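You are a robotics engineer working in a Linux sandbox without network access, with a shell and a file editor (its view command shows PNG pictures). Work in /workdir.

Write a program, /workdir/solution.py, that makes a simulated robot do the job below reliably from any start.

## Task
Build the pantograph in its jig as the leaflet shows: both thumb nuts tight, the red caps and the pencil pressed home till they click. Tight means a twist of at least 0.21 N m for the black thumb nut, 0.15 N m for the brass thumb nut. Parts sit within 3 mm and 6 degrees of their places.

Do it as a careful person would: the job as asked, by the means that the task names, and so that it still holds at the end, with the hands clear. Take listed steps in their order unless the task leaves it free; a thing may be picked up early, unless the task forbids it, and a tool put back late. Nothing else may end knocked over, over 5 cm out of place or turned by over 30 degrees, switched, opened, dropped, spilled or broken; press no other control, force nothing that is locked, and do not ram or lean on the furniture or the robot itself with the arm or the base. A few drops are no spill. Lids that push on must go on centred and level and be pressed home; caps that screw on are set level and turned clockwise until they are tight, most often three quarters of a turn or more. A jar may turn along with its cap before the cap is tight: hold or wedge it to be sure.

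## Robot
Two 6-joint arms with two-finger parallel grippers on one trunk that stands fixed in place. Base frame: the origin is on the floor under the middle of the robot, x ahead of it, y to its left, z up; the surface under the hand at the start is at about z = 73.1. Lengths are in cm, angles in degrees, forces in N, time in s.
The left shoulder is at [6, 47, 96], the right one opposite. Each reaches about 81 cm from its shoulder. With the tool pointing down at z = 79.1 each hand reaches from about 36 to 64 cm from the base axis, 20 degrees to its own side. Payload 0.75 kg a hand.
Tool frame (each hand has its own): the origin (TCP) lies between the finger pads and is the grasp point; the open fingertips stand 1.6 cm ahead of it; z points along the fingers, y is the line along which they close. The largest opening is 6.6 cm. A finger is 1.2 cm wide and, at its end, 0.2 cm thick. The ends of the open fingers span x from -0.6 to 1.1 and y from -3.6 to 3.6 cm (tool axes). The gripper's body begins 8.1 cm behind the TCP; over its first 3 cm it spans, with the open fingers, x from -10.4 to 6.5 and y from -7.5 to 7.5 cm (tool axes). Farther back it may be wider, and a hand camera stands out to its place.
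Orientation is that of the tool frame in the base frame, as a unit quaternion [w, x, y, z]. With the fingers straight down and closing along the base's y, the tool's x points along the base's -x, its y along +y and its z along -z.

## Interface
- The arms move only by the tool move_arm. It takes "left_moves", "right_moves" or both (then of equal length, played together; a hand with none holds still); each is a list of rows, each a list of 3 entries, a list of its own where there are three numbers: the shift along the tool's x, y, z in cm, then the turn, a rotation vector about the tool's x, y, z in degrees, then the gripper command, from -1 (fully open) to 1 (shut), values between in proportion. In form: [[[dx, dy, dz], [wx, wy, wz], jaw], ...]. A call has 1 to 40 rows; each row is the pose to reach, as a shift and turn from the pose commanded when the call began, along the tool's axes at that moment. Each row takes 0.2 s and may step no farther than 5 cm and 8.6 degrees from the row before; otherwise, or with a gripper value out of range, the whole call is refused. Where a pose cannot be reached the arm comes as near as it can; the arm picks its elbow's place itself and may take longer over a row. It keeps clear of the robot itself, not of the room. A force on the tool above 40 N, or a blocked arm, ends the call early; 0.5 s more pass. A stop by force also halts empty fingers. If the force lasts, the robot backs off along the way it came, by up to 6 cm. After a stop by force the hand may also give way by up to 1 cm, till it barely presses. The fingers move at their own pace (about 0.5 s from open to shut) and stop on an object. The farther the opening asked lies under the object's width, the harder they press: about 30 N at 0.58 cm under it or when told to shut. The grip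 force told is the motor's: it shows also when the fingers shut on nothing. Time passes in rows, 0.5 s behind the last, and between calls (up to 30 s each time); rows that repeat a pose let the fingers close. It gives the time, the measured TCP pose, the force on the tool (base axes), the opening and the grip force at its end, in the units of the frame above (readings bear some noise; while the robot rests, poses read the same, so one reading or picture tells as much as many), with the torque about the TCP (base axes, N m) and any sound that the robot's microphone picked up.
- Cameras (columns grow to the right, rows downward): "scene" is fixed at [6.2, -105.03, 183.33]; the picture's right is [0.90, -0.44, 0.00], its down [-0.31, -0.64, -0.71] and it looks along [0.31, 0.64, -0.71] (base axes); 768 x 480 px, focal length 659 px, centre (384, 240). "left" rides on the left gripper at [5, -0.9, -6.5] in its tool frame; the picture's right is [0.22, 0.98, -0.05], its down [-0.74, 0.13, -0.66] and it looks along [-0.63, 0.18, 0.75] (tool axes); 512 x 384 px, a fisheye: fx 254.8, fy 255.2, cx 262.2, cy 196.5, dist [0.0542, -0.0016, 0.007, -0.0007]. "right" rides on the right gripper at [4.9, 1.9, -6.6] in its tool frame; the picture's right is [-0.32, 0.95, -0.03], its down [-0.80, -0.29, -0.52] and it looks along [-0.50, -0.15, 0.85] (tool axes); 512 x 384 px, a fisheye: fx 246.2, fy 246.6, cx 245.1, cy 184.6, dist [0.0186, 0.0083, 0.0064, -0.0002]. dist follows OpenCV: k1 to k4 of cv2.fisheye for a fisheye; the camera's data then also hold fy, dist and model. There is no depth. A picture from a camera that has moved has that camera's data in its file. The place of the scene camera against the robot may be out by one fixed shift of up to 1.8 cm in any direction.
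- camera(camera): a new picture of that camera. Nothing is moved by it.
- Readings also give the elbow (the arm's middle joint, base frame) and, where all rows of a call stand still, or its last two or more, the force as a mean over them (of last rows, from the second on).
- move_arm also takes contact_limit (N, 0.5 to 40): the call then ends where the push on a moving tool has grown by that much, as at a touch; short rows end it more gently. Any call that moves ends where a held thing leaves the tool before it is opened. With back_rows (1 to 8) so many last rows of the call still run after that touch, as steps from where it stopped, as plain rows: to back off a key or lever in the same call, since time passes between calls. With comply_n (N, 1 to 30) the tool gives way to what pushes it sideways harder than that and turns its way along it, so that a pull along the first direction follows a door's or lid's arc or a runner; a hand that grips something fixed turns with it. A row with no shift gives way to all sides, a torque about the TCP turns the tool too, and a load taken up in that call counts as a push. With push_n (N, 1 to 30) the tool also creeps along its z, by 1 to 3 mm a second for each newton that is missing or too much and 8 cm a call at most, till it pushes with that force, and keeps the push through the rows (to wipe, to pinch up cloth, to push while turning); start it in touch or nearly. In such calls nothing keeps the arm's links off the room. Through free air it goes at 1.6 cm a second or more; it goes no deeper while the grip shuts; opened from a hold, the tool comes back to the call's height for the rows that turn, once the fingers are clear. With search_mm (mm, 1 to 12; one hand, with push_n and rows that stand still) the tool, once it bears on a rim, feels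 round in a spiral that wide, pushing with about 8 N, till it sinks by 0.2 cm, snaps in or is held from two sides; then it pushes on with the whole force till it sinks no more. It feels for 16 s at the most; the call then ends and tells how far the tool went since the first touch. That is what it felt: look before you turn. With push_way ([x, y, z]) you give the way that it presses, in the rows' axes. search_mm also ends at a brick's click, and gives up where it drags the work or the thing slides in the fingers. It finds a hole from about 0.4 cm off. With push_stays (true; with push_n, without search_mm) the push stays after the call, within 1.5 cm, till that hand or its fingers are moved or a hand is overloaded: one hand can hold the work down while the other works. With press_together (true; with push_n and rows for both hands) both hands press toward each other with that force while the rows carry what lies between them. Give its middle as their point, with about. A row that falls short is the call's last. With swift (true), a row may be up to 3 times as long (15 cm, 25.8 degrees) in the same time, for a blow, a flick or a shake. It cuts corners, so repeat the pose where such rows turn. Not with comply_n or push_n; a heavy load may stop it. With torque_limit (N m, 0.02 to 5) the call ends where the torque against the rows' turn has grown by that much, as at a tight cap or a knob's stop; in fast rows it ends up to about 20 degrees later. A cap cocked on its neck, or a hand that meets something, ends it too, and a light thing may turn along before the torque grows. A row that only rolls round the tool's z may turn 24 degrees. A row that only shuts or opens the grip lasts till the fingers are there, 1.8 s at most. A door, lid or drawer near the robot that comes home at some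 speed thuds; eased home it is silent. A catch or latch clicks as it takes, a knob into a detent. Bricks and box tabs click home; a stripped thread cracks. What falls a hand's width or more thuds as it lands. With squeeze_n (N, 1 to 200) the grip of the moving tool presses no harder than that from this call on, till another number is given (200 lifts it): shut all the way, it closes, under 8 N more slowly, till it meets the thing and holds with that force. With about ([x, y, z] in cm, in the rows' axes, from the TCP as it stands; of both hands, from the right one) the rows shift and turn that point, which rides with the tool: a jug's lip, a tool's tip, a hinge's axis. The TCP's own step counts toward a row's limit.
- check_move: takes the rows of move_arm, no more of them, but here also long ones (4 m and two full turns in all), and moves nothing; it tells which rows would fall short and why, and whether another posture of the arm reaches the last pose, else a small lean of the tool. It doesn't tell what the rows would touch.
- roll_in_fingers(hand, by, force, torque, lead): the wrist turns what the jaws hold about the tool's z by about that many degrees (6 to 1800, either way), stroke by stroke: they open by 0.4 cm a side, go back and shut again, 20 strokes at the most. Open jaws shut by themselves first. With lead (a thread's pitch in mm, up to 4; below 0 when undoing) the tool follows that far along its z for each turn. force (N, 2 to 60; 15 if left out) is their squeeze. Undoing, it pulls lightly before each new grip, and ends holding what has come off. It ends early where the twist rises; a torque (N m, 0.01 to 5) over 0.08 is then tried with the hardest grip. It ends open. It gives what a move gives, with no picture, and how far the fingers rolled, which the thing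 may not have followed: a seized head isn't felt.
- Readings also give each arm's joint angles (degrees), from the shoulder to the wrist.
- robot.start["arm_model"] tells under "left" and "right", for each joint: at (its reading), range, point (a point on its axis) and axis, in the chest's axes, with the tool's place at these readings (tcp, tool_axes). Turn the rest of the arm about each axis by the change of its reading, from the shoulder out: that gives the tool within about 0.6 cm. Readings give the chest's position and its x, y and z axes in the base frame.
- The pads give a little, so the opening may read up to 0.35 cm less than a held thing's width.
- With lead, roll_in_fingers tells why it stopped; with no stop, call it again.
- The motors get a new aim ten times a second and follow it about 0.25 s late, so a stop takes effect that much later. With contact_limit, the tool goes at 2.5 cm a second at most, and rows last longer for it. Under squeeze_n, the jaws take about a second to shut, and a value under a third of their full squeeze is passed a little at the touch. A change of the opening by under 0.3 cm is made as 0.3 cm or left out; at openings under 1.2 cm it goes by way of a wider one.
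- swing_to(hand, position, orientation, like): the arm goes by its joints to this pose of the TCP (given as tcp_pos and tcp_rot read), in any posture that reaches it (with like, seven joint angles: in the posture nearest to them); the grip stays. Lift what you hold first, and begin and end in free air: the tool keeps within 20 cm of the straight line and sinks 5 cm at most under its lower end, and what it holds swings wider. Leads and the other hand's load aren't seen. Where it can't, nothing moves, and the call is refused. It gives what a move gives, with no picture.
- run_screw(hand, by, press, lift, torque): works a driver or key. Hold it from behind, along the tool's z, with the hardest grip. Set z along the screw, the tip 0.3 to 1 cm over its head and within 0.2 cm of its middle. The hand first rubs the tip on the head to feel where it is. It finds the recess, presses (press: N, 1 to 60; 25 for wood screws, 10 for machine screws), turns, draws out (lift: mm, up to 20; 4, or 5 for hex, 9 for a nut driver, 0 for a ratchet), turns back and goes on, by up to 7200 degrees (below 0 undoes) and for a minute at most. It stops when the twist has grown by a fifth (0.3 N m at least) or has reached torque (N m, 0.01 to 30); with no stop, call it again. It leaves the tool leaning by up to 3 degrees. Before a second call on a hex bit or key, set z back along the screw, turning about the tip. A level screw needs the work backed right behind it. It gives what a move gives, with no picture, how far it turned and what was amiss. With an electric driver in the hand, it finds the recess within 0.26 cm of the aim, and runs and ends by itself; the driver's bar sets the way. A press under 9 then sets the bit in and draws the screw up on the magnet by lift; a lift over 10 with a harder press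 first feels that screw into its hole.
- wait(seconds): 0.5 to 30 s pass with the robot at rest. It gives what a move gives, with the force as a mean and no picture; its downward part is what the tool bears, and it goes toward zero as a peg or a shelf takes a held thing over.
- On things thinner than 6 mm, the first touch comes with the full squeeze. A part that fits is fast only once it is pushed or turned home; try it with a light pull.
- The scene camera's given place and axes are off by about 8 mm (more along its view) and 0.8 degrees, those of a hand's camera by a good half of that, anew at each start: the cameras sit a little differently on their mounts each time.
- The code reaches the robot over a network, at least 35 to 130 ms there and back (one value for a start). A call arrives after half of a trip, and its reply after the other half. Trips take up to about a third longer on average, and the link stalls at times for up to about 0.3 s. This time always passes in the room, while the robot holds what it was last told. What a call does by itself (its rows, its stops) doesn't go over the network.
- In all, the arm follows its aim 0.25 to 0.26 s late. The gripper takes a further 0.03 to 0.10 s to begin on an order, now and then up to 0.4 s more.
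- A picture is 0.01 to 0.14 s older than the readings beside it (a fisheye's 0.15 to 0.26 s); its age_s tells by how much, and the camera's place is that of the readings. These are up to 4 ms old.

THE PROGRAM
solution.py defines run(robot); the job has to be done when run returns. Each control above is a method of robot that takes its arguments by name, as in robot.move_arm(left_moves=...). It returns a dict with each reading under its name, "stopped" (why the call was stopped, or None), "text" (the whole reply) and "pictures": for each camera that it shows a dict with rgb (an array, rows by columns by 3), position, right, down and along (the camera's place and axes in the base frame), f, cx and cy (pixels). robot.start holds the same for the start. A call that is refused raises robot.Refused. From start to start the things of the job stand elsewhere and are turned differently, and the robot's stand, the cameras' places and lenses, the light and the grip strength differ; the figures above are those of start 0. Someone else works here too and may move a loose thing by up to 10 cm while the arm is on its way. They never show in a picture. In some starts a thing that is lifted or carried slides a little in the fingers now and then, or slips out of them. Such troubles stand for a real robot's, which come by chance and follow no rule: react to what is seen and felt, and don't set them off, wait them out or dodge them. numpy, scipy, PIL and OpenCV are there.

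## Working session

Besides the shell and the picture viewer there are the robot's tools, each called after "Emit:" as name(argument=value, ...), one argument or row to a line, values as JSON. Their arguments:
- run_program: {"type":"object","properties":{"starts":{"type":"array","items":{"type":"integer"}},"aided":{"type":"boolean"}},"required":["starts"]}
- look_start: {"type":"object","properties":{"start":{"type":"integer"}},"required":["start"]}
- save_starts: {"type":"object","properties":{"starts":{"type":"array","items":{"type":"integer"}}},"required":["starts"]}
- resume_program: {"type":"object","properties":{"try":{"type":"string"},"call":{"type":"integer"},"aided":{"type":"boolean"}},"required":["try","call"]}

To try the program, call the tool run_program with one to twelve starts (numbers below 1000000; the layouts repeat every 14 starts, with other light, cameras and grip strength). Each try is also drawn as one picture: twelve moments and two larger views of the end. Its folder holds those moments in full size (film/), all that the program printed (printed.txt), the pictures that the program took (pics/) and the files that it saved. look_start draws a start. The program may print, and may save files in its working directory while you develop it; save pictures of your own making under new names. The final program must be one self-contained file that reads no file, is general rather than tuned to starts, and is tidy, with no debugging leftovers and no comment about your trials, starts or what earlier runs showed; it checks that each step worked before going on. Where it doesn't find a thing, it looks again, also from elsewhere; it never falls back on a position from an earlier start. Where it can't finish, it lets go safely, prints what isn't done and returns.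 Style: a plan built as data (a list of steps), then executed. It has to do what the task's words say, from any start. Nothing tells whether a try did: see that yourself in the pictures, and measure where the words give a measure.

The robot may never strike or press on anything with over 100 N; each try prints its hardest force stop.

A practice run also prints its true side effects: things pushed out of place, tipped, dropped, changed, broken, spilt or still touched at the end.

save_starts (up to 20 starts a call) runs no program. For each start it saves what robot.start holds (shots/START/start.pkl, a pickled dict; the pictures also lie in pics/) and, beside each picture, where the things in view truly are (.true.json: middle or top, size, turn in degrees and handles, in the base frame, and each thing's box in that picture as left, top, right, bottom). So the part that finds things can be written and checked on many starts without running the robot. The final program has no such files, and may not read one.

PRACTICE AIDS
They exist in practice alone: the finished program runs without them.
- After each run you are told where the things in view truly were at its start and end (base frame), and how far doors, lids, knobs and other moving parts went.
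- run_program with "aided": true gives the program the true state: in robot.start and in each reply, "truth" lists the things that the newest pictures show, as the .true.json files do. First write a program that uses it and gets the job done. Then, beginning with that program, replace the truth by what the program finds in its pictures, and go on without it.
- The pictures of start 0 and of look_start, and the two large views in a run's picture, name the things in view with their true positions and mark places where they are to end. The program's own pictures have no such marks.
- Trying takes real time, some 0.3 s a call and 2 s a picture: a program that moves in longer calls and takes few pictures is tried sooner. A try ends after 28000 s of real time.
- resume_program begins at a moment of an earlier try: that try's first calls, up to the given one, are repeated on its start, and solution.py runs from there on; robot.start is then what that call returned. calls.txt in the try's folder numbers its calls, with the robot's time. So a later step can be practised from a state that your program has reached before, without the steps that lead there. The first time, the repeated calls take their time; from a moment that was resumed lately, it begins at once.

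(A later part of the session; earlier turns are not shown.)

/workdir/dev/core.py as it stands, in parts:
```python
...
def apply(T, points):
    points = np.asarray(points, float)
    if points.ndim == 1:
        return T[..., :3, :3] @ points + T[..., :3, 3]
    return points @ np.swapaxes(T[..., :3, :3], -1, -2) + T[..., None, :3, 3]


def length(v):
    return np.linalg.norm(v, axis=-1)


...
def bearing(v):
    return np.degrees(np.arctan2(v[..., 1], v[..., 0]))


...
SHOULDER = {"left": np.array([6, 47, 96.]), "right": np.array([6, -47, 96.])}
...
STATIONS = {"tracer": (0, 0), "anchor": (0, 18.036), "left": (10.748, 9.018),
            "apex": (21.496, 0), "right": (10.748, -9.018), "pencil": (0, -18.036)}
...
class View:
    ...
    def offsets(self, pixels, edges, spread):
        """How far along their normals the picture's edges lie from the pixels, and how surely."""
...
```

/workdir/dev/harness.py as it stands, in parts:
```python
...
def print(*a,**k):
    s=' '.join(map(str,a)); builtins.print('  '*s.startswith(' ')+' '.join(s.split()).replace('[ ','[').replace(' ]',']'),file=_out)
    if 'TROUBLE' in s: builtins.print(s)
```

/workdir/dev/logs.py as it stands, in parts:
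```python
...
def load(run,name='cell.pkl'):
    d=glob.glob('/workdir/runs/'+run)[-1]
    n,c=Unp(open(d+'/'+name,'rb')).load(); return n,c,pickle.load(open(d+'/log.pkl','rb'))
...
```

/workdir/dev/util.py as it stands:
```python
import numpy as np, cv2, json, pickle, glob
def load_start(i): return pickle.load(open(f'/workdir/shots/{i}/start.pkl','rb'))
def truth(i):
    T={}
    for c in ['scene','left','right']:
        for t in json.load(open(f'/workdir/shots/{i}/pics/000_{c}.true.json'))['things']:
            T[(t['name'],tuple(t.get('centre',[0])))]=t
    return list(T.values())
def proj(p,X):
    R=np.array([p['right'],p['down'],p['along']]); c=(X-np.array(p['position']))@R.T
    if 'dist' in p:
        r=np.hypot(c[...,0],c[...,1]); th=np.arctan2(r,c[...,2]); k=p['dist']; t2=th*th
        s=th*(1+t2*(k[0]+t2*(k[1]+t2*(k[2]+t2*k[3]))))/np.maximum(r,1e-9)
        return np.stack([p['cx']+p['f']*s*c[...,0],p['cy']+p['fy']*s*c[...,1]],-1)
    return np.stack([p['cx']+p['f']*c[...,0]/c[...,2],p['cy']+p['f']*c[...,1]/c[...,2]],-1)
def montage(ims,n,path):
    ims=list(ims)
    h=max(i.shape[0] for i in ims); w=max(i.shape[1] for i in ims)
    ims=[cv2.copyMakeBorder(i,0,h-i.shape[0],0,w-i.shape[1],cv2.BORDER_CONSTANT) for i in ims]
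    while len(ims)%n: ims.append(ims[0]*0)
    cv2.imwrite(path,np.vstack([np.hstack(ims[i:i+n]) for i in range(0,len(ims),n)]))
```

```bash
cd /workdir && cat src/80_handling* src/90_plan* dev/harness.py dev/x13.py dev/x9.py
```

```text
# ---------------------------------------------------------------- handling


class Handler(Planner):
    """Takes parts up, carries them and lets them go."""

    def hover(self, arm, T, grip, height):
        """Brings `grip` that high over T, with the shoulder already as it should be at T."""
        tool = T @ inv(grip)
        inward = unit(SHOULDER[arm.side] - tool[:3, 3])
        starts = arm.joints_for(pose(np.outer([0, .5, 1, 2, 4], inward)) @ tool)
        starts = starts[np.isfinite(starts).all(1)]
        if not len(starts):
            raise Failed(f"the {arm.side} arm is too short")
        q = starts[0]
        if abs(q[4]) < 10:
            q = q + q[3] * np.array([0, 0, 0, -1, 0, 1])
        q[1] = min(q[1], HIGHEST[1] + arm.offsets[1])
        q = arm.near(q, raised(T, height), grip=grip, locked=True)
        self.travel(arm, q, rest=2, first=True)

    def refind(self, part):
        """Looks for a part that is not where it was thought to be, ever more widely."""
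        last = part.middle
        for reach, distance in ((12, 22), (20, 28), (32, 34)):
            arm = min(self.arms, key=lambda arm: length(last - SHOULDER[arm.side]))
            self.park(self.other(arm))
            views = self.look(arm, self.ground(last[None]), distance, 4, floor=12, skip=[part])
            if self.search(views, part, last, reach):
                part.astray = False
                return
        raise Failed(f"the {part.name} is nowhere to be seen")

    def pick(self, part, hop):
        arm = hop.arm
        arm.opening = min(hop.width + SLOT, OPEN)
        self.hover(arm, part.T @ hop.grasp, np.eye(4), 2.5)
        part.slack = resting(.1, .12 / part.solid.radius, .03, .004)
        if not self.confirm([self.picture(arm)], part, .45):
            part.astray = True
            raise Failed(f"the {part.name} is not where it was")
        tip = pose(FINGERTIP)
        target = part.T @ hop.grasp @ tip
        arm.creep(raised(target, .4), tip, pace=.6)
        arm.settle(target, tip, .09, .1, tries=4)
        arm.fingers(0)
        if not hop.width - .7 < arm.width < hop.width + .25 or arm.width < .1:
            arm.fingers(min(hop.width + SLOT, OPEN))
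            part.astray = True
            raise Failed(f"the fingers missed the {part.name}")
        arm.held, arm.grip = part, inv(arm.tool) @ part.T
        arm.grip[1, 3] = 0
        arm.creep(raised(arm.tool @ arm.grip, 4.6 if part.name == "pencil" else 1.5), arm.grip)
        print("   picked", arm.side, "w %.2f/%.2f" % (arm.width, hop.width), "m %.2f" % part.match, "lean %d" % (180 - tilt(hop.grasp)), apply(inv(arm.grip), FINGERTIP), apply(hop.grasp, FINGERTIP))  #D

    def in_hand(self, arm, views, loose=1.):
        """Finds how the held part sits in the fingers."""
        part, tool = arm.held, arm.tool
        lever = part.T[:3, 3] - apply(tool, FINGERTIP - .4 * Z)
        shifts = [np.r_[axis * size, 0, 0, 0] for axis, size in zip(tool[:3, :3].T, (.1 * loose, .05, .1 * loose))]
        swing = min(1, 4 / part.solid.radius)
        spins = [axis * size * swing for axis, size in zip(tool[:3, :3].T, (.03, .05 * loose, .03))]
        part.slack = np.array(shifts + [np.r_[np.cross(spin, lever), spin] for spin in spins]).T
        if self.confirm(views, part, .5):
            arm.grip = inv(tool) @ part.T
            return True
        return False

    def let_go(self, arm):
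        arm.held = None
        arm.fingers(min(arm.width + SLOT, OPEN))

    def set_down(self, arm, T):
        part, T = arm.held, self.placing(arm, [(T, 0)])
        self.hover(arm, T, arm.grip, 1.2)
        self.in_hand(arm, [self.picture(arm)])
        arm.settle(raised(T, .1), arm.grip, .3, .1, tries=3)
        self.let_go(arm)
        part.T = pose(np.append(part.T[:2, 3], T[2, 3]), T[:3, :3])
        arm.creep(raised(arm.tool, 2), np.eye(4))
        self.park(arm)

    def fetch(self, part, goals):
        """Returns the arm that holds the part in a grasp with which it reaches a goal."""
        for _ in range(4):
            if part.astray:
                self.refind(part)
            hop = self.next_hop(part, goals)
            self.pick(part, hop)
            if hop.to is None:
                return hop.arm
            self.set_down(hop.arm, hop.to)
        raise Failed(f"the {part.name} does not come to lie as it should")


# -------------------------------------------------------------------- the job

# The leaflet's steps: the part, the stations under its ends, its height over the plate, how much
# higher it first meets what it goes into or onto, and how it is made fast.
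Step = namedtuple("Step", "part stations height entry fasten")
PLAN = [
    Step("anchor block", ["anchor"], 0, .62, None),
    Step("tracer pin", ["tracer"], 0, .6, None),
    Step("pivot pin", ["apex"], 0, .845, None),
    Step("pivot pin", ["left"], 0, .845, None),
    Step("pivot pin", ["right"], 0, .845, None),
    Step("anchor bar", ["anchor", "apex"], DECK, 2.26, None),
    Step("short bar", ["tracer", "right"], DECK, 2.26, None),
    Step("short bar", ["tracer", "left"], DECK + BAR, 1.64, None),
    Step("pencil bar", ["apex", "pencil"], DECK + BAR, 1.64, None),
    Step("red cap", ["apex"], DECK + 2 * BAR, 1.03, "press"),
    Step("red cap", ["left"], DECK + 2 * BAR, 1.03, "press"),
    Step("red cap", ["right"], DECK + 2 * BAR, 1.03, "press"),
    Step("brass thumb nut", ["tracer"], DECK + 2 * BAR, .86, "screw"),
    Step("black thumb nut", ["anchor"], DECK + BAR, 1., "screw"),
    Step("pencil", ["pencil"], 0, 4.1, "press"),
]


class Builder(Handler):
    """Carries out the steps."""

    def place_of(self, step):
        ends = np.array([STATIONS[name] for name in step.stations])
        heading = bearing(ends[1] - ends[0]) if len(ends) > 1 else 90
        return self.jig.T @ pose(np.append(ends.mean(0), step.height) * self.scale) @ turn(2, heading)

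    def witness(self, arm, part, anew=True):
        """A view of the part from the hand that works on it, and one from the other hand."""
        other, views = self.other(arm), [self.picture(arm)]
        if not anew:
            return views + [self.picture(other)]
        points = apply(part.T, part.solid.inner)
        return self.look(other, points, 11 + part.solid.radius, 1, views, skip=[part])

    def insert(self, arm, step, goals):
        """Lowers the held part till it goes in."""
        part, entry = arm.held, step.entry * self.scale
        lead = .6 * (step.part == "tracer pin")
        cant = {"anchor block": 2.5, "tracer pin": 5, "pivot pin": 9}.get(step.part, 0)
        ends = np.outer([-1, 1], X) * max(0, part.solid.high[0] - 1) * (cant == 0)
        for look in range(5):
            T = self.placing(arm, goals)
            axes = turn(2, bearing(T[:3, 3] - SHOULDER[arm.side]))[:3, :3]
            aside = self.random.normal(0, .05) * (look > 0)

            def at(out, up, cant=cant):
                return nudge(T, np.r_[axes @ (out, aside, entry + up), axes[:, 1] * np.radians(cant)])

            def st(word):  #D
                d = difference(part.T, raised(T, entry))  #D
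                print("   " + word, d[:3] @ axes, np.degrees(d[3:] @ axes).round(1), (arm.reply[arm.side + "_force"] @ axes).round())  #D

            self.hover(arm, at(0, 0), arm.grip, 1. + lead)
            before = arm.grip
            if not self.in_hand(arm, self.witness(arm, part, anew=look % 2 == 0)):
                print("   in_hand failed", part.match, part.seen)  #D
            print("   grip", difference(arm.grip, before) * [1, 1, 1, 57, 57, 57], "m %.2f" % part.match, arm.q.round())  #D
            if length(difference(arm.grip, before)[3:]) > .07:
                continue
            if cant:
                arm.settle(at(-.1, .4 + lead), arm.grip, .1, .2)
                st("settled")  #D
                arm.creep(at(-.4, -.3), arm.grip, pace=.2)
                st("landed")  #D
                arm.creep(at(0, -.6), arm.grip, pace=.04)
                st("swept")  #D
                arm.creep(at(0, -entry, cant / 2), arm.grip, pace=.1)
                st("sunk")  #D
            else:
                for out in (-.03, -.13, .07):
                    arm.settle(at(out, .3), arm.grip, .08, .2, points=ends)
                    st("settled")  #D
                    arm.creep(at(out, -.15), arm.grip, pace=.1)
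                    st("landed")  #D
                    arm.creep(at(out, -.5), arm.grip, pace=.1)
                    st("pecked")  #D
                    if part.T[2, 3] - T[2, 3] < entry - .25:
                        break
            if part.T[2, 3] - T[2, 3] < entry - .25:
                if not step.fasten and not cant:
                    arm.creep(raised(T, .15), arm.grip, pace=.2)
                st("down")  #D
                return T
        raise Failed(f"the {part.name} does not go in")

    def inspect(self, arm, part, T):
        """How far the part that was just let go is from its place, as a step."""
        arm.creep(raised(arm.tool, 2.5), np.eye(4))
        part.T, part.slack = raised(T, .15), resting(.07, .1 / part.solid.radius, .3, .1 / part.solid.radius)
        ok = self.confirm(self.witness(arm, part, anew=False), part, .45)
        print("   seated", ok, "%.2f" % part.match, part.seen, difference(part.T, T) * [1, 1, 1, 57, 57, 57])  #D
        return difference(part.T, T)

    def carry_out(self, step):
        goal = self.place_of(step)
        goals = [(goal, 0)]
        part = min((part for part in self.parts if part.name == step.part and not part.built),
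                   key=lambda part: length(part.middle - goal[:3, 3]))
        for _ in range(4):
            try:
                arm = self.fetch(part, goals)
                T = self.insert(arm, step, goals)
                self.let_go(arm)
                self.inspect(arm, part, T)
                part.built = True
                return part, arm
            except Failed as trouble:
                print("   TROUBLE", trouble)  #D
                if not part.astray:
                    raise


# ---- development harness (not part of the final program)
import pickle, time, sys, traceback, os
np.set_printoptions(precision=2,suppress=True,linewidth=200)
class Tap:
    """Logs every call and reply."""
    def __init__(s,robot): s._r=robot; s.Refused=robot.Refused; s.start=robot.start; s.log=[('start',{},dict(robot.start))]; s.truth={}
    def __getstate__(s): return {}
    def __setstate__(s,d): pass
    def __getattr__(s,name):
        if name.startswith('_'): raise AttributeError(name)
        def call(**k):
            try: r=getattr(s._r,name)(**k)
            except s.Refused as e: s.log.append((name,k,str(e))); print('   REFUSED',name,e); raise
            s.log.append((name,k,dict(r)))
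            if r.get('truth') is not None: s.truth=r['truth']
            if name!='camera':
                extra=[l for l in r['text'].split('\n') if not l.startswith(('left_','right_','clock','chest','stops so far','stopped in')) and 'joints allow' not in l]
                if extra or r['stopped']: print('   [%d] %s:'%(len(s.log)-1,name),r['stopped'],extra)
            return r
        return call
def run(robot):
    import types; sys.modules.setdefault(__name__,types.ModuleType(__name__)).__dict__.update(globals())
    tap=Tap(robot); t=time.process_time()
    try: main(tap)
    except Exception as e: builtins.print('CRASH',repr(e),[(f.name,f.lineno) for f in traceback.extract_tb(e.__traceback__)][2:])
    finally:
        print('cpu',round(time.process_time()-t),'calls',len(tap.log)-1)
        if getattr(robot,'replay',False) is not True: pickle.dump(tap.log,open('log.pkl','wb')); pickle.dump(SNAPS,open('snaps.pkl','wb'))
def checkpoint(c,name=None):
    n=len(c.robot.log)-1+getattr(c,'call0',0)
    pickle.dump((n,c),open(name or 'cell_%04d.pkl'%n,'wb')); return n
class Unp(pickle.Unpickler):
    def find_class(s,m,n): return globals()[n] if n in globals() and not m.startswith(('numpy','scipy','builtins')) else super().find_class(m,n)
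def restore(robot,path):
    n,c=Unp(open('/workdir/runs/'+path,'rb')).load(); c.call0=n; c.robot=robot
    for a in c.arms: a.robot=robot
    return c
SNAPS=[]
def snap(c,views,thing,tag=''):
    """Keeps small crops of the views with their camera data."""
    n=len(c.robot.log)-1+getattr(c,'call0',0)
    SNAPS.append(dict(n=n,tag=tag,name=thing.name,T=thing.T,match=thing.match,scale=c.scale,jig=c.jig.T,views=[(np.uint8(np.clip(v.image+.5,0,255)),v.free,v.T,v.focal,v.centre,v.bend,v.white) for v in views]))
_confirm=Cell.confirm
def confirm(c,views,thing,*a,**k):
    ok=_confirm(c,views,thing,*a,**k)
    if thing in c.parts: snap(c,views,thing,sys._getframe(1).f_code.co_name+('' if ok else ' NO'))
    return ok
Cell.confirm=confirm
_balance=View.balance
def balance(v,white): v.white=white; _balance(v,white)
View.balance=balance
import builtins
_out=open('trace.txt','w',buffering=1)
def print(*a,**k):
    s=' '.join(map(str,a)); builtins.print('  '*s.startswith(' ')+' '.join(s.split()).replace('[ ','[').replace(' ]',']'),file=_out)
    if 'TROUBLE' in s: builtins.print(s)
def main(robot):
    c=restore(robot,'027_start13/cell_0417.pkl')
    step=PLAN[12]; goal=c.place_of(step); goals=[(goal,0)]
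    part=[p for p in c.parts if p.name==step.part][0]
    arm=c.fetch(part,goals); T=c.placing(arm,goals)@turn(2,165)
    axes=turn(2,bearing(T[:3,3]-SHOULDER[arm.side]))[:3,:3]
    m=raised(T,step.entry*c.scale)
    def proj():
        q=arm.q
        for _ in range(2):
            p=(arm.tool_at(q)@arm.grip)[:3,3]; q[1]+=(m[2,3]-p[2])/jacobian(arm.side,q,p)[2,1]
        return q,((arm.tool_at(q)@arm.grip)[:3,3]-m[:3,3])@axes
    def st(w):
        d=difference(arm.tool@arm.grip,T); print('  ',w,d[:3]@axes,proj()[1][:2],(arm.force@axes).round(),arm.width,arm.reply[arm.side+'_ft_torque'][2],round(arm.q[5]))
    def tr():
        robot.camera(camera='left'); t={x['name']:x for x in robot.truth}
        a,b=t.get(step.part),t.get('tracer pin')
        print('   truth',a and (a['centre'],a['yaw'],a.get('tilt')),b and (b['centre'],b['yaw'],b.get('tilt')))
    c.hover(arm,m,arm.grip,1); print(c.in_hand(arm,c.witness(arm,part)),part.match,arm.q); tr()
    for out,side in ((0,0),(.1,0),(-.1,0),(0,.1),(0,-.1),(0,0)):
        goal=pose(axes@(out,side,0))@m; trim=np.zeros(6)
        for k in range(6):
            q=arm.near(arm.q,goal,grip=arm.grip); q[1]=arm.q[1]
            arm.follow([q,q]); arm.trim+=np.clip(.35*(q-arm.q),-.15,.15)*(1,0,1,1,1,1)
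            if length(proj()[1][:2]-(out,side))<.05: break
        st('aligned %d'%k)
        q=proj()[0]; aim=q-arm.offsets-DROOP; aim[1]+=.2-arm.sag[1]
        arm.play(np.linspace(aim-(0,2,0,0,0,0),aim,4)); st('landed'); tr()
        if (out,side)==(0,0) and 'seen' in dir(): break
        seen=1
        arm.play([aim-(0,5,0,0,0,0)]*2); st('lifted')
    print(checkpoint(c))
    for k in range(6):
        here=pose(np.append(T[:2,3],part.T[2,3]))@turn(2,bearing(part.T[:3,0])); q=arm.q; aims=[]
        for a in np.arange(1,8)*7.5:
            q=arm.near(q,here@turn(2,-a),grip=arm.grip); aims.append(q-arm.offsets-DROOP+(0,.2-arm.sag[1],0,0,0,0))
        arm.play(aims); st('turned'); tr()
    print(checkpoint(c))
    arm.creep(raised(part.T,.3),arm.grip); st('pulled'); tr()
def main(robot):
    c=Builder(robot)
    c.calibrate(); c.survey()
    for st in PLAN[:9]:
        print(checkpoint(c),st.part,st.stations)
        c.carry_out(st)
    print(checkpoint(c))
```

```bash
cd /workdir && cat src/30_vision* src/50_rig*
```

```text
# ------------------------------------------------------------------ vision

WOBBLE = np.repeat([.04, .0015], 3)      # how far a calibrated camera may be from its reckoned pose
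Edges = namedtuple("Edges", "points normals tints crowded")


class Thing:
    """Something on the table: its solid, where it is believed to be, and how surely."""

    def __init__(self, name, solid, T):
        self.name, self.solid, self.T = name, solid, T
        self.slack = np.zeros((6, 6))    # maps six unit errors to a step (see nudge)
        self.match = 0.                  # the share of its edges that the last pictures showed
        self.seen = 0                    # how many edge points were in view there
        self.built, self.astray, self.setbacks = False, False, 0

    @property
    def middle(self):
        return apply(self.T, self.solid.middle)

    def hides(self, eye, points, grow=-.01):
        back = inv(self.T)
        return self.solid.hides(apply(back, eye), apply(back, points), grow)


def likeness(tint, wanted):
    """From 0 to 1, how well measured tints agree with (middle, spread) pairs."""
    wanted = np.asarray(wanted)
    return 1 / (1 + ((((tint - wanted[..., 0, :]) / wanted[..., 1, :])**2).sum(-1) / 5)**2)


class View:
    """One fisheye picture with the pose of its camera."""

    def __init__(self, picture, T):
        self.focal = np.array([picture["f"], picture["fy"]])
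        self.centre = np.array([picture["cx"], picture["cy"]])
        self.bend = np.append(np.array(picture["dist"])[::-1], 1)
        self.T = self.reckoned = T
        self.slack = WOBBLE
        self.image = cv2.GaussianBlur(np.float32(picture["rgb"]), (0, 0), .7)
        self.size = np.array(self.image.shape[1::-1])
        self.slopes = [cv2.Sobel(self.image, -1, d, 1 - d, scale=1 / 8) for d in (1, 0)]
        self.noise = max(.25, float(np.median(length(self.slopes[0][::3, ::3]))))
        self.grid = np.stack(np.meshgrid(*(np.arange(1.5, n, 4) for n in self.size)), -1)
        self.rays = self.unproject(self.grid).reshape(-1, 3)
        self.free = np.ones(self.image.shape[:2], bool)
        self.cover(self.rays[:, 2] < np.cos(1.05))
        self.tint, self.odd, self.ridges = None, None, {}

    def balance(self, white):
        red, green, blue = np.moveaxis(np.log((self.image + 4) / np.float32(white + 4)), -1, 0)
        self.tint = cv2.GaussianBlur(np.dstack([red - green, blue - green, green]), (0, 0), .7)
        ground = cv2.resize(cv2.medianBlur(np.uint8(self.image[::4, ::4]), 31), tuple(self.size))
        contrast = length(np.log((self.image + 4) / (np.float32(ground) + 4)))
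        self.odd = .2 + .8 * np.minimum(contrast / .25, 1)**2

    def cover(self, rays):
        """Leaves out the pixels round the given ones of self.rays."""
        mask = np.uint8(rays).reshape(self.grid.shape[:2]) * 255
        self.free &= cv2.resize(mask, tuple(self.size)) == 0

    def project(self, points, T=np.eye(4)):
        """The pixels of points that are given in the frame(s) T."""
        p = apply(inv(self.T) @ T, points)
        radius = np.hypot(p[..., 0], p[..., 1]) + 1e-9
        angle = np.arctan2(radius, p[..., 2])
        spread = angle * np.polyval(self.bend, np.minimum(angle * angle, 2.)) / radius
        return self.centre + self.focal * p[..., :2] * spread[..., None]

    def unproject(self, pixels):
        flat = (pixels - self.centre) / self.focal
        angles = np.linspace(0, 1.4, 200)
        angle = np.interp(length(flat), angles * np.polyval(self.bend, angles**2), angles)[..., None]
        return np.concatenate([unit(flat) * np.sin(angle), np.cos(angle)], -1)

    def on_level(self, z, rays=None):
        """Where rays, in the camera's frame, meet the level z."""
        ways = (self.rays if rays is None else rays) @ self.T[:3, :3].T
        return self.T[:3, 3] + ways * ((z - self.T[2, 3]) / np.minimum(ways[:, 2], -.02))[:, None]

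    def index(self, pixels):
        """Rows and columns of the pixels, and whether each shows anything of use."""
        whole = np.rint(pixels).astype(int)
        inside = ((whole >= 3) & (whole < self.size - 3)).all(-1)
        at = whole[..., 1] * inside, whole[..., 0] * inside
        return at, inside & self.free[at]

    def edges(self, solid, T, others=(), spacing=2.5):
        """The solid's edge points that should show, with their outward normals in the picture."""
        eye = apply(inv(T), self.T[:3, 3])
        i = solid.facing(eye)
        pixels = self.project(solid.points[i], T)
        along = self.project(solid.points[i] + solid.steps[i] / 100, T) - pixels
        keep = self.index(pixels)[1]
        keep[keep] = ~solid.hides(eye, solid.points[i[keep]])
        for other in others:
            keep[keep] = ~other.hides(self.T[:3, 3], apply(T, solid.points[i[keep]]))
        i, pixels, along = i[keep], pixels[keep], along[keep]
        normals = unit(along[:, ::-1] * (1, -1))
        outward = solid.sides[1, i] + solid.sides[0, i] * ~solid.rim[i, None]
        outward = self.project(solid.points[i] + outward / 100, T) - pixels
        normals *= np.where((normals * outward).sum(1) < 0, -1, 1)[:, None]
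        a, b = cKDTree(pixels).query_pairs(4.5, output_type="ndarray").T
        gap = np.abs(((pixels[a] - pixels[b]) * normals[a]).sum(1))
        twins = (gap > .7) & (gap < 3.4) & (np.abs((normals[a] * normals[b]).sum(1)) > .96)
        crowded = np.isin(np.arange(len(i)), np.r_[a[twins], b[twins]])
        keep = solid.rank[i] < 100 * length(along) / spacing
        return Edges(solid.points[i[keep]], normals[keep], solid.tints[i[keep]], crowded[keep])

    def offsets(self, pixels, edges, spread):
        """How far along their normals the picture's edges lie from the pixels, and how surely."""
        steps = np.arange(-int(2.5 * spread) - 4, int(2.5 * spread) + 3)
        lines = np.float32(pixels[:, None] + edges.normals[:, None] * steps[:, None])
        gx, gy, tint = (cv2.remap(m, lines, None, cv2.INTER_LINEAR) for m in self.slopes + [self.tint])
        nx, ny = edges.normals.T[..., None, None]
        slope, askew = length(gx * nx + gy * ny) / self.noise, length(gx * ny - gy * nx) / self.noise
        before, peak, after = slope[:, 2:-2], slope[:, 3:-1], slope[:, 4:]
        found = (peak > before) & (peak >= after) & (peak > 2.2) & (askew[:, 3:-1] < .45 * peak + 1)
        found &= self.index(lines[:, 3:-1])[1]
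        offset = steps[3:-1] + found * .5 * (before - after) / np.minimum(before - 2 * peak + after, -1e-6)
        weight = found * peak / (peak + 6) * np.exp(-.5 * (offset / spread)**2)
        weight *= .1 + .9 * likeness(tint[:, 1:-3], edges.tints[:, None])
        total = weight.sum(1)
        return (weight * offset).sum(1) / (total + 1e-12), total / (total + .06)

    def ridge(self, width):
        """For eight directions, how clearly an edge runs within `width` of each pixel."""
        if width not in self.ridges:
            gx, gy = self.slopes
            xx, xy, yy = (np.einsum("ijk,ijk->ij", a, b) for a, b in ((gx, gx), (gx, gy), (gy, gy)))
            maps = []
            for angle in np.arange(8) * np.pi / 4:
                swing = (xx - yy) / 2 * np.float32(np.cos(angle)) + xy * np.float32(np.sin(angle))
                excess = np.sqrt(np.abs((xx + yy) / 2 + swing)) - np.sqrt(np.abs((xx + yy) / 2 - swing))
                excess = np.maximum(cv2.blur(excess, (3, 3)) / self.noise - .5, 0)
                excess = cv2.dilate(excess / (excess + 4), np.ones((2 * width + 1,) * 2))
                maps.append(cv2.GaussianBlur(excess, (0, 0), .3 + .7 * width))
            self.ridges[width] = np.array(maps)
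        return self.ridges[width]


def colour_score(views, solid, poses):
    """For each pose, how far the solid's inside shows its colours."""
    good, count = 0, 4
    for view in views:
        at, shown = view.index(view.project(solid.inner, poses))
        good = good + (likeness(view.tint[at], solid.inner_tints) * view.odd[at] * shown).sum(-1)
        count = count + shown.sum(-1)
    return good / count


def edge_score(views, solid, poses, width, others=()):
    """For each of several like poses, how far the solid's edges lie on the pictures' edges."""
    good, count = np.zeros(len(poses)), 6
    for view in views:
        edges = view.edges(solid, poses[0], others)
        some = slice(None, None, len(edges.points) // 50 + 1)
        direction = np.rint(bearing(edges.normals[some]) / 22.5).astype(int) % 8
        at, shown = view.index(view.project(edges.points[some], poses))
        good += np.where(shown, view.ridge(width)[(direction,) + at], .2).sum(-1)
        count += len(direction)
    return good / count


def grope(views, thing, others=()):
    """The pose within the thing's slack that suits the pictures best, to a pixel or two."""
    random, best = np.random.default_rng(1), np.zeros((1, 6))
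    for spread, width in ((1.2, 2), (.5, 2), (.25, 0), (.12, 0)):
        tries = np.vstack([best, best[random.integers(len(best), size=600)]
                           + random.normal(size=(600, 6)) * spread])
        steps = tries @ thing.slack.T
        poses = pose(thing.T[:3, 3] + steps[:, :3],
                     Rotation.from_rotvec(steps[:, 3:]).as_matrix() @ thing.T[:3, :3])
        score = edge_score(views, thing.solid, poses, width, others) - .003 * (tries**2).sum(1)
        best = tries[np.argsort(-score - .4 * colour_score(views, thing.solid, poses))[:12]]
    return nudge(thing.T, thing.slack @ best[0])


def fit(views, loose, fixed, starts=None, spreads=(2, 1.4, 1, .8)):
    """Moves the cameras and the loose things, within their slack, onto the pictures' edges.

    Returns the information matrix of the steps, the loose things' first.
    """
    movers, things = list(loose) + list(views), list(loose) + list(fixed)
    beliefs = [thing.T for thing in loose] + [view.reckoned for view in views]
    firmness = [np.linalg.inv(t.slack @ t.slack.T + np.diag(WOBBLE / 10)**2) for t in loose]
    firmness += [np.diag(view.slack**-2.) for view in views]
    for thing, T in zip(loose, starts or ()):
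        thing.T = T
    for round_, spread in enumerate(spreads):
        H, pull = np.zeros((6 * len(movers),) * 2), np.zeros(6 * len(movers))
        for k, (mover, belief, firm) in enumerate(zip(movers, beliefs, firmness)):
            H[6 * k:6 * k + 6, 6 * k:6 * k + 6] = firm
            pull[6 * k:6 * k + 6] = firm @ difference(belief, mover.T)
        if round_ % 2 == 0:
            shown = {(view, thing): view.edges(thing.solid, thing.T, [t for t in things if t is not thing])
                     for view in views for thing in things if thing in loose or thing.name == "jig"}
        weights = {thing: [] for _, thing in shown}
        for (view, thing), edges in shown.items():
            if not len(edges.points):
                continue
            points = apply(thing.T, edges.points)
            pixels = view.project(points)
            slope = np.stack([((view.project(points + d / 1e3) - pixels) * edges.normals).sum(1)
                              for d in (X, Y, Z)], 1) * 1e3
            offset, weight = view.offsets(pixels, edges, spread)
            weights[thing].extend(weight)
            weight = weight * np.where(edges.crowded, .15, 1) / spread**2
            A = np.zeros((len(points), len(movers), 6))
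            for mover, sign in ((view, -1), (thing, 1)):
                if mover in movers:
                    A[:, movers.index(mover)] = sign * np.c_[slope, np.cross(points - mover.T[:3, 3], slope)]
            A = A.reshape(len(points), -1)
            H += A.T @ (A * weight[:, None])
            pull += A.T @ (weight * offset)
        for mover, step in zip(movers, np.linalg.solve(H, pull).reshape(-1, 6)):
            mover.T = nudge(mover.T, step)
    for thing, weight in weights.items():
        thing.seen, thing.match = len(weight), sum(weight) / (len(weight) + 2)
    return H


def blobs(view, colour):
    """The patches of a colour, largest first, as masks over view.rays."""
    at, shown = view.index(view.grid)
    mask = np.uint8(shown & (likeness(view.tint[at], COLOURS[colour]) > .5))
    _, labels, stats, _ = cv2.connectedComponentsWithStats(mask, connectivity=4)
    return [labels.ravel() == 1 + k for k in np.argsort(-stats[1:, 4]) if stats[1 + k, 4] > 15]


def rough_jig(view, jig, guesses, slack):
    """The jig's pose, to some millimetres, from where the picture is green and where white."""
    patches = blobs(view, "plate")
    if not patches:
        return None
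    at, shown = view.index(view.grid)
    bare = shown & (likeness(view.tint[at], COLOURS["table"]) > .3)
    green = patches[0].reshape(bare.shape)
    near = [cv2.dilate(np.uint8(mask), np.ones((5, 5))) > 0 for mask in (bare, green)]
    sparse = np.arange(bare.size).reshape(bare.shape) % 37 == 0
    inside, outside = (view.rays[(mask & (by | sparse)).ravel()] for mask, by in zip((green, bare), near))
    rays, sign = np.vstack([inside, outside]), np.repeat([1, -1], [len(inside), len(outside)])
    walls = jig.planes[0][np.abs(jig.planes[0][:, 2]) < .5]

    def misfit(step, guess):
        camera = inv(nudge(guess, step * slack)) @ view.T
        ways = rays @ camera[:3, :3].T
        reach = camera[2, 3] / np.maximum(-ways[:, 2], .05)
        beyond = ((camera[:3, 3] + ways * reach[:, None]) @ walls[:, :3].T + walls[:, 3]).max(1)
        return np.r_[np.maximum(0, sign * beyond / reach * 200 + 3), 3 * step]

    fits = [(least_squares(misfit, np.zeros(6), args=(guess,), loss="soft_l1", f_scale=3,
                           max_nfev=40), guess) for guess in guesses]
    best, guess = min(fits, key=lambda pair: pair[0].cost)
    return nudge(guess, best.x * slack)


# ------------------------------------------------------------- calibration

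TABLE_GUESS = 73.1
SIGHT = unit(np.array([0, -.27, 1]))             # in a hand's picture, clear of the fingers


def leaning(azimuth, lean, roll):
    """Tool axes: pointing down, then leant outwards along the azimuth."""
    return turn(2, azimuth) @ turn(1, 180 - np.asarray(lean)) @ turn(2, roll)


class Rig:
    """The two arms and their cameras, calibrated against the jig."""

    def __init__(self, robot):
        self.robot = robot
        self.arms = [Arm(robot, side) for side in SHOULDER]
        self.scale, self.table = 1., TABLE_GUESS
        self.jig = Thing("jig", make_jig(1.), None)

    def other(self, arm):
        return self.arms[arm is self.arms[0]]

    def limbs(self, arm):
        return [Thing("limb", *body) for body in arm.bodies(arm.q, arm.width)]

    def picture(self, arm):
        """A view from the arm's camera, with the robot's own parts left out."""
        view = View(self.robot.camera(camera=arm.side)["pictures"][arm.side], arm.tool @ arm.mount)
        eye, far = view.T[:3, 3], apply(view.T, view.rays * 100)
        for limb in self.limbs(arm)[:2] + self.limbs(self.other(arm)):
            view.cover(limb.hides(eye, far, .06))
        if arm.white is None:
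            at, shown = view.index(view.grid)
            colours = view.image[at][shown & (view.on_level(self.table)[:, 0] < 68).reshape(shown.shape)]
            arm.white = np.median(colours[colours[:, 1] > .75 * np.percentile(colours[:, 1], 90)], 0)
        view.balance(arm.white)
        return view

    def facing(self, arm, target, distance, azimuth, lean, roll):
        """Joint angles that show the target from that far; the azimuth counts from the arm's."""
        axes = leaning(bearing(target - SHOULDER[arm.side]) + azimuth, lean, roll)
        eye = arm.mount[:3, 3] + np.multiply.outer(distance, arm.mount[:3, :3] @ SIGHT)
        return arm.joints_for(pose(target) @ axes @ pose(-eye))

    def find_jig(self, arm):
        """Looks for the green plate from high up, and returns its pose as this arm reckons it."""
        middle = self.jig.solid.middle * (.7, 1, 0)
        for y in (0, -18, 18):
            q = self.facing(arm, np.array([50, y, self.table]), 38, 0, 10, 0)
            if not arm.reaches(q):
                continue
            arm.glide(q, rest=1)
            view = self.picture(arm)
            for patch in blobs(view, "plate")[:1]:
                spot = np.median(view.on_level(self.table + PLATE)[patch], 0)
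                guesses = pose(spot) @ turn(2, np.arange(-60, 61, 30)) @ pose(-middle)
                T = rough_jig(view, self.jig.solid, guesses, np.array([8, 8, 3, .08, .08, .6]))
                if self.sight_jig(view, T) is not None:
                    return view.reckoned @ inv(view.T) @ T
        raise Failed("the jig is not to be seen")

    def sight_jig(self, view, T):
        """Fits the camera to the jig, which stands roughly at T; returns the fit's information."""
        self.jig.T, view.slack = T, np.repeat([2, .08], 3)
        H = fit([view], [], [self.jig], spreads=(4, 3, 2.5, 2, 1.5, 1, .8, .8))
        return H if self.jig.match > .7 and self.jig.seen > 120 else None

    def sight_poses(self, arm, jig, count):
        """Postures, as unlike as can be, that show the jig from well above it."""
        random = np.random.default_rng(2)
        targets = apply(jig, random.uniform((1, -7, 0), (11, 7, 0), (600, 3)))
        q = self.facing(arm, targets, *random.uniform((16, -50, -20, -150), (28, 50, 45, 150), (600, 4)).T)
        q = q[arm.reaches(q) & (q[:, 4] > 15) & (q[:, 2] > 35) & (q[:, 1] < 62)]
        tool = inv(jig) @ arm.tool_at(q)
        palm = apply(tool, PALM.corners)
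        q = q[(tool[:, 2, 3] > 9) & (palm[..., 2].min(1) > 12) & (palm[..., 0].max(1) < 22)]
        chosen = [q[np.abs(q[:, 5]).argmin()]]
        while len(chosen) < count:
            gaps = length((q[:, None] - chosen) / (8, 15, 25, 25, 25, 70)).min(1)
            chosen.append(q[gaps.argmax()])
        return sorted(chosen, key=lambda angles: angles[5])

    def calibrate(self):
        """Finds the jig, the kit's scale, and each arm's offsets and camera mount."""
        for arm in self.arms:
            arm.swing(PARKED)
        sightings = {}
        for arm in self.arms:
            jig, sightings[arm] = self.find_jig(arm), []
            level = pose(jig[:3, 3]) @ turn(2, bearing(jig[:3, 0]))
            for q in self.sight_poses(arm, raised(level, self.table + PLATE - jig[2, 3]), 10):
                arm.follow([*between(arm.q, q - (0, 6, 0, 0, 0, 0)), q - (0, 3, 0, 0, 0, 0), q], rest=3)
                view = self.picture(arm)
                T = rough_jig(view, self.jig.solid, [level], np.array([3, 3, 3, .08, .08, .1]))
                H = None if T is None else self.sight_jig(view, T)
                if H is not None:
                    to_jig = np.kron(np.eye(2), T[:3, :3].T)
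                    doubt = to_jig @ np.linalg.inv(H) @ to_jig.T + np.diag(WOBBLE / 2)**2
                    sightings[arm].append((arm.reading, inv(T) @ view.T,
                                           np.linalg.cholesky(np.linalg.inv(doubt)).T))
            arm.glide(PARKED)
            if len(sightings[arm]) < 6:
                raise Failed(f"the {arm.side} hand's camera does not show the jig well enough")
        self.adjust(sightings, level)

    def adjust(self, sightings, level):
        """Solves for all that makes the reckoned camera poses agree with the sighted ones."""
        mounts = [arm.mount for arm in self.arms]
        per_arm = np.r_[1, .6, .6, 2.5, 2.5, 2.5, .5, .5, .7, [.012] * 3, [.1] * 3, .005, .005, 0]

        def misfit(x):
            self.scale = 1 + .1 * x[4]
            self.jig.T = nudge(level, np.r_[5 * x[:3], 0, 0, .2 * x[3]])
            errors = [x]
            for arm, mount, y in zip(self.arms, mounts, x[5:].reshape(2, -1) * per_arm):
                shoulder = pose(SHOULDER[arm.side])
                arm.offsets, arm.mount = y[:6], nudge(mount, y[6:12])
                arm.base = nudge(shoulder, y[12:]) @ inv(shoulder)
                readings, sighted, weights = map(np.array, zip(*sightings[arm]))
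                reckoned = inv(self.jig.T) @ arm.tool_at(readings + arm.offsets) @ arm.mount
                spin = Rotation.from_matrix((sighted @ inv(reckoned))[:, :3, :3]).as_rotvec()
                gap = np.c_[sighted[:, :3, 3] * self.scale - reckoned[:, :3, 3], spin]
                errors.append((weights @ gap[..., None]).ravel())
            return np.concatenate(errors)

        x = least_squares(misfit, np.zeros(5 + 2 * len(per_arm)), max_nfev=15).x
        result = least_squares(misfit, x, loss="cauchy", f_scale=3, max_nfev=25)
        if np.median(np.abs(misfit(result.x))) > 2:
            raise Failed("the pictures of the jig do not agree with each other")
        self.jig.solid = make_jig(self.scale)
        self.table = self.jig.T[2, 3] - PLATE * self.scale
```

```bash
cd /workdir && ls runs | tail -20; ls runs/028*; cat runs/028*/trace.txt | cut -c1-200; cat dev/x12.py; cat dev/ed.py dev/show.py; df -h /workdir | tail -1
```

```text
020_start7
021_start7
022_start3
022_start4
022_start7
023_start3
023_start4
023_start7
024_start3
024_start4
024_start7
025_start0
025_start1
025_start11
025_start13
025_start6
025_start9
026_start13
027_start13
028_start13
calls.txt
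cell_0472.pkl
cell_0484.pkl
film
film.png
log.pkl
pics
printed.txt
snaps.pkl
solution.py
trace.txt
  picked right w 2.48/2.53 m 0.83 lean 0 [0.03 0.02 0.51] [0. -0. 0.47]
True 0.7823242724565741 [47.74 56.92 48.52 -0.57 75.55 -149.2]
  truth ([44.8, -5.2, 78.4], 150.0, 1) ([44.8, -5.2, 75.5], -3.0, 0)
  aligned 0 [-0.07 0.02 0.61] [0.01 0.02] [13. 1. 7.] 2.48 -0.03 -149
  landed [-0.05 0.02 0.62] [0.03 0.02] [-4. 0. 5.] 2.48 0.0 -149
  truth ([44.8, -5.2, 77.7], 150.0, 1) ([44.9, -5.2, 75.5], -4.0, 0)
  lifted [0.54 0.03 2.72] [-0.04 0.03] [12. -0. -3.] 2.48 0.01 -149
  aligned 5 [0.67 -0.07 2.83] [0.06 -0.07] [11. 1. -0.] 2.48 -0.04 -149
  landed [0.14 -0.11 1.18] [0.04 -0.11] [-2. 1. 7.] 2.48 -0.04 -149
  truth ([45.1, -5.1, 78.3], 150.0, 1) ([45.1, -5.1, 76.0], -4.0, 0)
  lifted [0.46 -0.09 2.37] [-0.02 -0.09] [-4. 1. -6.] 2.48 0.03 -149
  aligned 5 [0.32 -0.05 2.11] [-0.08 -0.05] [-2. 0. -1.] 2.48 0.02 -149
  landed [0.16 -0.09 1.18] [0.05 -0.09] [-6. 1. 6.] 2.48 0.02 -149
  truth ([45.0, -5.1, 78.3], 150.0, 1) ([45.1, -5.1, 76.0], -4.0, 1)
  lifted [0.58 -0.05 3.05] [-0.1 -0.05] [16. 1. -4.] 2.48 0.0 -149
  aligned 3 [0.83 0.14 3.67] [-0.02 0.14] [-12. 0. -2.] 2.48 0.05 -149
  landed [0.18 0.11 1.19] [0.07 0.11] [-11. -1. 6.] 2.48 -0.01 -149
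  truth ([44.9, -4.9, 78.3], 150.0, 0) ([45.0, -4.9, 76.0], -4.0, 0)
  lifted [0.67 0.15 2.77] [0.08 0.15] [8. 1. -5.] 2.48 0.0 -149
  aligned 3 [0.55 -0.07 2.73] [-0.03 -0.07] [3. -0. -2.] 2.48 0.03 -149
  landed [0.13 -0.14 1.19] [0.02 -0.14] [0. -1. 6.] 2.48 -0.03 -149
  truth ([45.1, -5.1, 78.3], 150.0, 0) ([45.1, -5.1, 76.0], -5.0, 0)
  lifted [0.54 -0.07 2.7] [-0.03 -0.07] [6. -0. -5.] 2.48 0.05 -149
  aligned 2 [0.62 0.02 2.75] [0.04 0.02] [3. 1. -1.] 2.48 -0.01 -149
  landed [0.21 -0. 1.18] [0.11 -0.] [-0. -0. 10.] 2.48 -0.02 -149
  truth ([45.0, -5.0, 78.2], 150.0, 0) ([45.0, -5.0, 76.0], -5.0, 1)
472
  turned [-0.05 0.01 0.73] [-0.01 0.01] [-15. 0. -1.] 2.48 0.07 -96
  truth ([44.9, -5.2, 77.8], 98.0, 0) ([44.8, -5.2, 75.6], -6.0, 0)
  turned [0.01 -0.01 0.61] [0.09 -0.01] [-16. -0. 4.] 2.48 0.03 -45
  truth ([44.9, -5.2, 77.7], 46.0, 0) ([44.9, -5.2, 75.5], -9.0, 0)
  turned [0.03 -0.01 0.58] [0.13 -0.01] [1. 0. 9.] 2.48 0.06 6
  truth ([44.9, -5.1, 77.7], -6.0, 0) ([44.9, -5.1, 75.5], -9.0, 0)
  turned [0.04 -0.05 0.55] [0.14 -0.06] [11. 1. 12.] 2.48 0.04 57
  truth ([44.9, -5.1, 77.6], -58.0, 1) ([44.9, -5.1, 75.4], -8.0, 1)
  turned [0.05 -0.06 0.54] [0.16 -0.07] [10. 0. 10.] 2.48 0.07 109
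  truth ([44.9, -5.1, 77.6], -110.0, 1) ([44.9, -5.1, 75.4], -8.0, 1)
  turned [0.07 -0.02 0.5] [0.19 -0.02] [2. 0. 11.] 2.48 0.01 162
  truth ([44.9, -5.1, 77.6], -162.0, 1) ([44.9, -5.1, 75.5], -7.0, 1)
484
  pulled [0.02 -0.03 0.61] [0.1 -0.03] [-7. 0. -3.] 2.48 0.04 161
  truth ([44.9, -5.1, 77.8], -162.0, 1) ([44.9, -5.2, 75.6], -7.0, 1)
cpu 1 calls 69
def main(robot):
    c=restore(robot,'025_start13/cell_0326.pkl')
    for k in (11,10,9,12,13):
        step=PLAN[k]; goal=c.place_of(step); goals=[(goal,0)]; print(checkpoint(c),step[:2])
        part=min((p for p in c.parts if p.name==step.part and not p.built),key=lambda p:length(p.middle-goal[:3,3]))
        arm=c.fetch(part,goals); T=c.placing(arm,goals)
        axes=turn(2,bearing(T[:3,3]-SHOULDER[arm.side]))[:3,:3]
        def st(w):
            d=difference(part.T,T); print('  ',w,d[:3]@axes,np.degrees(d[3:]@axes).round(1),(arm.reply[arm.side+'_force']@axes).round(),arm.width,arm.reply[arm.side+'_ft_torque'][2])
        if k<12:
            T=c.insert(arm,step,goals)
            for F in range(2,34,4):
                arm.bear(T,F); st('F%d'%F)
                if 'snap' in arm.heard: break
            arm.creep(part.T,arm.grip); st('eased')
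            c.let_go(arm)
        else:
            m=raised(T,step.entry*c.scale); c.hover(arm,m,arm.grip,1); print(c.in_hand(arm,c.witness(arm,part)),part.match,arm.q)
            arm.settle(raised(m,.3),arm.grip,.05,.2); st('settled')
            arm.creep(raised(m,-.15),arm.grip,pace=.1); st('landed')
            arm.creep(raised(m,-.45),arm.grip,pace=.1); st('pecked'); print(checkpoint(c))
            for _ in range(2):
                arm.note(robot.roll_in_fingers(hand=arm.side,by=900,force=15,torque=.2 if k==12 else .27,lead=1)); st('rolled')
                if arm.reply['stopped']: break
            arm.held=None; arm.aim=arm.reading; arm.adrift=True; arm.opening=arm.width
        c.inspect(arm,part,T); part.built=True
    print(checkpoint(c))
"""Tiny editing helpers."""
import re
def sub(f,a,b,n=1):
    p='/workdir/'+f; s=open(p).read(); assert a in s,(f,a[:60]); assert n!=1 or s.count(a)==1,('many',f,a[:60]); open(p,'w').write(s.replace(a,b))
def put(f,text):
    """Replace the def/class of the same name and indentation."""
    text=text.strip('\n'); m=re.match(r'( *)(def|class) (\w+)',text); p='/workdir/'+f; s=open(p).read()
    a=re.search(r'^%s%s %s\b'%m.groups(),s,re.M); assert a,(f,m.group(3))
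    b=re.search(r'\n+(?= {0,%d}[^ \n])|\n*\Z'%len(m.group(1)),s[a.start():])
    open(p,'w').write(s[:a.start()]+text+s[a.start()+b.start():])
from core import *
from util import montage
import pickle
np.set_printoptions(precision=2,suppress=True,linewidth=200)
def canvas(v,gamma=1.,k=2):
    im=np.uint8(255*np.clip(v.image/255,0,1)**gamma)[...,::-1]
    return cv2.resize(im,None,fx=k,fy=k,interpolation=cv2.INTER_CUBIC)
def draw(im,v,solid,T,col=(0,255,255),k=2,others=(),free=False):
    f=v.free
    if free: v.free=np.ones_like(f)
    e=v.edges(solid,T,others,spacing=1.5 if k>2 else 2.5); v.free=f
    for p in v.project(e.points,T): cv2.circle(im,tuple(np.int32(np.rint(((p+.5)*k-.5)*16))),10,col,-1,cv2.LINE_AA,4)
def crop(im,c,w,h=None):
    h=h or w; return cv2.getRectSubPix(im,(w,h),(float(np.clip(c[0],0,im.shape[1]-1)),float(np.clip(c[1],0,im.shape[0]-1))))
/dev/vda        252G  3.9G   78G   5% /
```

```bash
cd /workdir && ls runs/*/cell_*.pkl | awk -F/ '{a[$2]=a[$2]" "$3} END{for(k in a) print k, a[k]}' | sed 's/cell_//g; s/.pkl//g' | sort | tail -32; ls dev; cat dev/t4.py
```

```text
019_start7  0073 0099 0118
021_start7  0118 0163
022_start3  0075
022_start4  0075
022_start7  0077 0098 0136 0160 0191 0212 0232 0260 0308 0345
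023_start3  0075
023_start4  0075 0096 0118 0142
023_start7  0077 0097 0119 0146
024_start3  0075 0118 0136 0171 0204 0228 0246 0266 0287 0321
024_start4  0075
024_start7  0077
025_start0  0076 0096 0118 0139 0162
025_start1  0077 0110 0156
025_start11  0087 0109 0163 0184 0207 0232 0270 0293 0334 0372
025_start13  0078 0104 0130 0150 0171 0190 0213 0252 0291 0326
025_start6  0076 0107 0129 0149 0172 0195
025_start9  0089 0113 0134
026_start13  0326 0351 0394
027_start13  0326 0355 0381 0417 0437 0441 0479 0484
028_start13  0472 0484
col1.py
core.py
crops.py
data.py
dims.json
ed.py
fing1.py
fit1.pkl
fit1.py
fit2.pkl
fit2.py
fit3.pkl
fit3.py
fit3b.py
harness.py
jigpos.py
kin1.pkl
kin1.py
kin2.pkl
kin2.py
kin3.py
kp.py
lag.py
logs.py
mk.sh
models.py
mont.py
palm1.py
palm2.py
plot.py
rack1.py
shape.py
show.py
t1.py
t2.py
t3.py
t4.py
t5.py
t6.py
util.py
vis.py
x10.py
x11.py
x12.py
x13.py
x2.py
x3.py
x4.py
x5.py
x6.py
x7.py
x8.py
x9.py
xlib.py
ylib.py
from t2 import *
import os
def world(run):
    f='../tmp/world%s.pkl'%run
    n0,_,_=load('018_start'+run,'cal.pkl'); n,c,L=load('018_start'+run); c.__class__=Builder; c.parts=[]; c.stands=[]; S=make_parts(c.scale); c.fence()
    known=pickle.load(open(f,'rb')) if os.path.exists(f) else None; out=[]
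    for a in c.arms:
        V=known or views(c,L[:n+1],n0,a.side)
        for name in KIT[a.side]:
            p=Thing(name,S[name],None); (c.stands if 'stand' in name else c.parts).append(p)
            if known: p.T=known[len(out)]
            else: c.search(V,p,c.trays[a.side].T[:3,3],19,True)
            out.append(p.T)
    pickle.dump(out,open(f,'wb'))
    for a in c.arms: a.reading=PARKED.copy()
    return c
if __name__=='__main__':
  for run in sys.argv[1:]:
    c=world(run); print('==',run)
    for st in PLAN:
        G=c.place_of(st); p=min([p for p in c.parts if p.name==st.part and not p.built],key=lambda p:length(p.middle-G[:3,3])); t=time.time(); s=''
        try:
            for _ in range(3):
                h=c.next_hop(p,[(G,0)]); a=h.arm; T0=p.T@h.grasp; a.held=p; a.grip=inv(h.grasp)
                try: p.T=c.placing(a,[(G if h.to is None else h.to,0)])
                finally: a.held=None
                s+=' %s lean %d tip %s q %s ->%s'%(a.side[0],180-tilt(T0)+.5,apply(h.grasp,FINGERTIP)[::2].round(1),a.joints_for(T0)[[2,5]].round(),a.joints_for(p.T@h.grasp)[1:].round())
                if h.to is None: break
        except Failed as e: s+=str(e)
        p.T=G; p.built=True; print(st.part[:10],st.stations[-1],' '.join(s.split()),'t%.1f'%(time.time()-t))
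```

```bash
cd /workdir/dev && ls -d ../runs/018* | wc -l; ls ../tmp/world* | wc -l; cat logs.py; cat > t7.py <<'E'
from logs import *
import glob
for d in sorted(glob.glob('../runs/018_*'),key=lambda d:int(d.split('start')[1])%14):
    n,c,L=load(d.split('/')[-1],'cal.pkl')
    s=''
    for k,v in STATIONS.items():
        p=apply(c.jig.T,np.append(v,0)*c.scale); s+=' %s %4.1f/%4.1f'%(k[:3],*[length((p-SHOULDER[a])[:2]) for a in SHOULDER])
    print('%2d'%(int(d.split('start')[1])%14),'%.2f %3d'%(c.scale,bearing(c.jig.T[:3,0])),s,[a.offsets[1].round(1).item() for a in c.arms])
E
python3 t7.py
```

```text
8
2
from show import *
import glob,json,time,sys
class Tap:
    def __setstate__(s,d): pass
class Unp(pickle.Unpickler):
    def find_class(s,m,n): return globals()[n] if n in globals() and not m.startswith(('numpy','scipy','builtins')) else super().find_class(m,n)
class Stub:
    def camera(s,**k): return s.r
def load(run,name='cell.pkl'):
    d=glob.glob('/workdir/runs/'+run)[-1]
    n,c=Unp(open(d+'/'+name,'rb')).load(); return n,c,pickle.load(open(d+'/log.pkl','rb'))
def view_at(c,L,i):
    j=max(j for j in range(i) if L[j][0]!='camera' and isinstance(L[j][2],dict) and 'left_tcp_pos' in L[j][2])
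    for a in c.arms: a.note(L[j][2])
    c.robot=Stub(); c.robot.r=L[i][2]
    return c.picture(c.arms[L[i][1]['camera']=='right'])
def views(c,L,n,side): return [view_at(c,L,i) for i in range(n+1,len(L)) if L[i][0]=='camera' and L[i][1]['camera']==side]
def ortho(v,T,xs,ys,res=20):
    g=np.stack(np.meshgrid(np.arange(*xs,1/res),np.arange(*ys,1/res)[::-1],[0.]),-1)[:,:,0]
    return np.uint8(np.clip(cv2.remap(v.image,np.float32(v.project(g.reshape(-1,3),T)).reshape(*g.shape[:2],2),None,cv2.INTER_CUBIC),0,255))[...,::-1].copy()
 2 0.95   2  tra 62.9/62.4 anc 50.8/75.6 lef 64.0/75.6 ape 77.3/77.8 rig 75.9/64.6 pen 76.9/51.4 [0.1, -0.0]
 3 0.95   6  tra 58.5/64.8 anc 45.9/78.1 lef 59.3/78.1 ape 72.7/80.4 rig 71.6/67.1 pen 73.0/53.8 [0.3, -0.1]
 4 0.99   5  tra 69.2/55.1 anc 54.6/67.4 lef 68.2/68.9 ape 81.9/73.0 rig 82.4/59.6 pen 85.1/46.4 [-0.5, 0.6]
 5 0.97   2  tra 63.0/60.9 anc 50.2/74.5 lef 63.9/74.5 ape 77.5/76.9 rig 76.4/63.3 pen 77.7/49.7 [-0.1, 0.1]
 7 0.99   3  tra 66.9/55.2 anc 52.5/68.5 lef 66.3/69.2 ape 80.2/72.6 rig 80.3/58.9 pen 82.7/45.3 [-0.1, 0.1]
 8 0.93  -1  tra 63.5/59.4 anc 51.7/73.0 lef 64.8/72.3 ape 77.8/74.0 rig 76.4/61.0 pen 77.2/48.0 [-0.1, -0.2]
10 1.03   4  tra 66.7/57.4 anc 52.0/70.8 lef 66.3/71.8 ape 80.7/75.6 rig 80.5/61.5 pen 83.0/47.5 [0.2, 0.2]
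12 1.04   6  tra 65.1/55.8 anc 49.6/69.5 lef 63.9/70.3 ape 78.4/74.1 rig 78.8/59.8 pen 81.9/45.8 [-0.2, -0.0]
```

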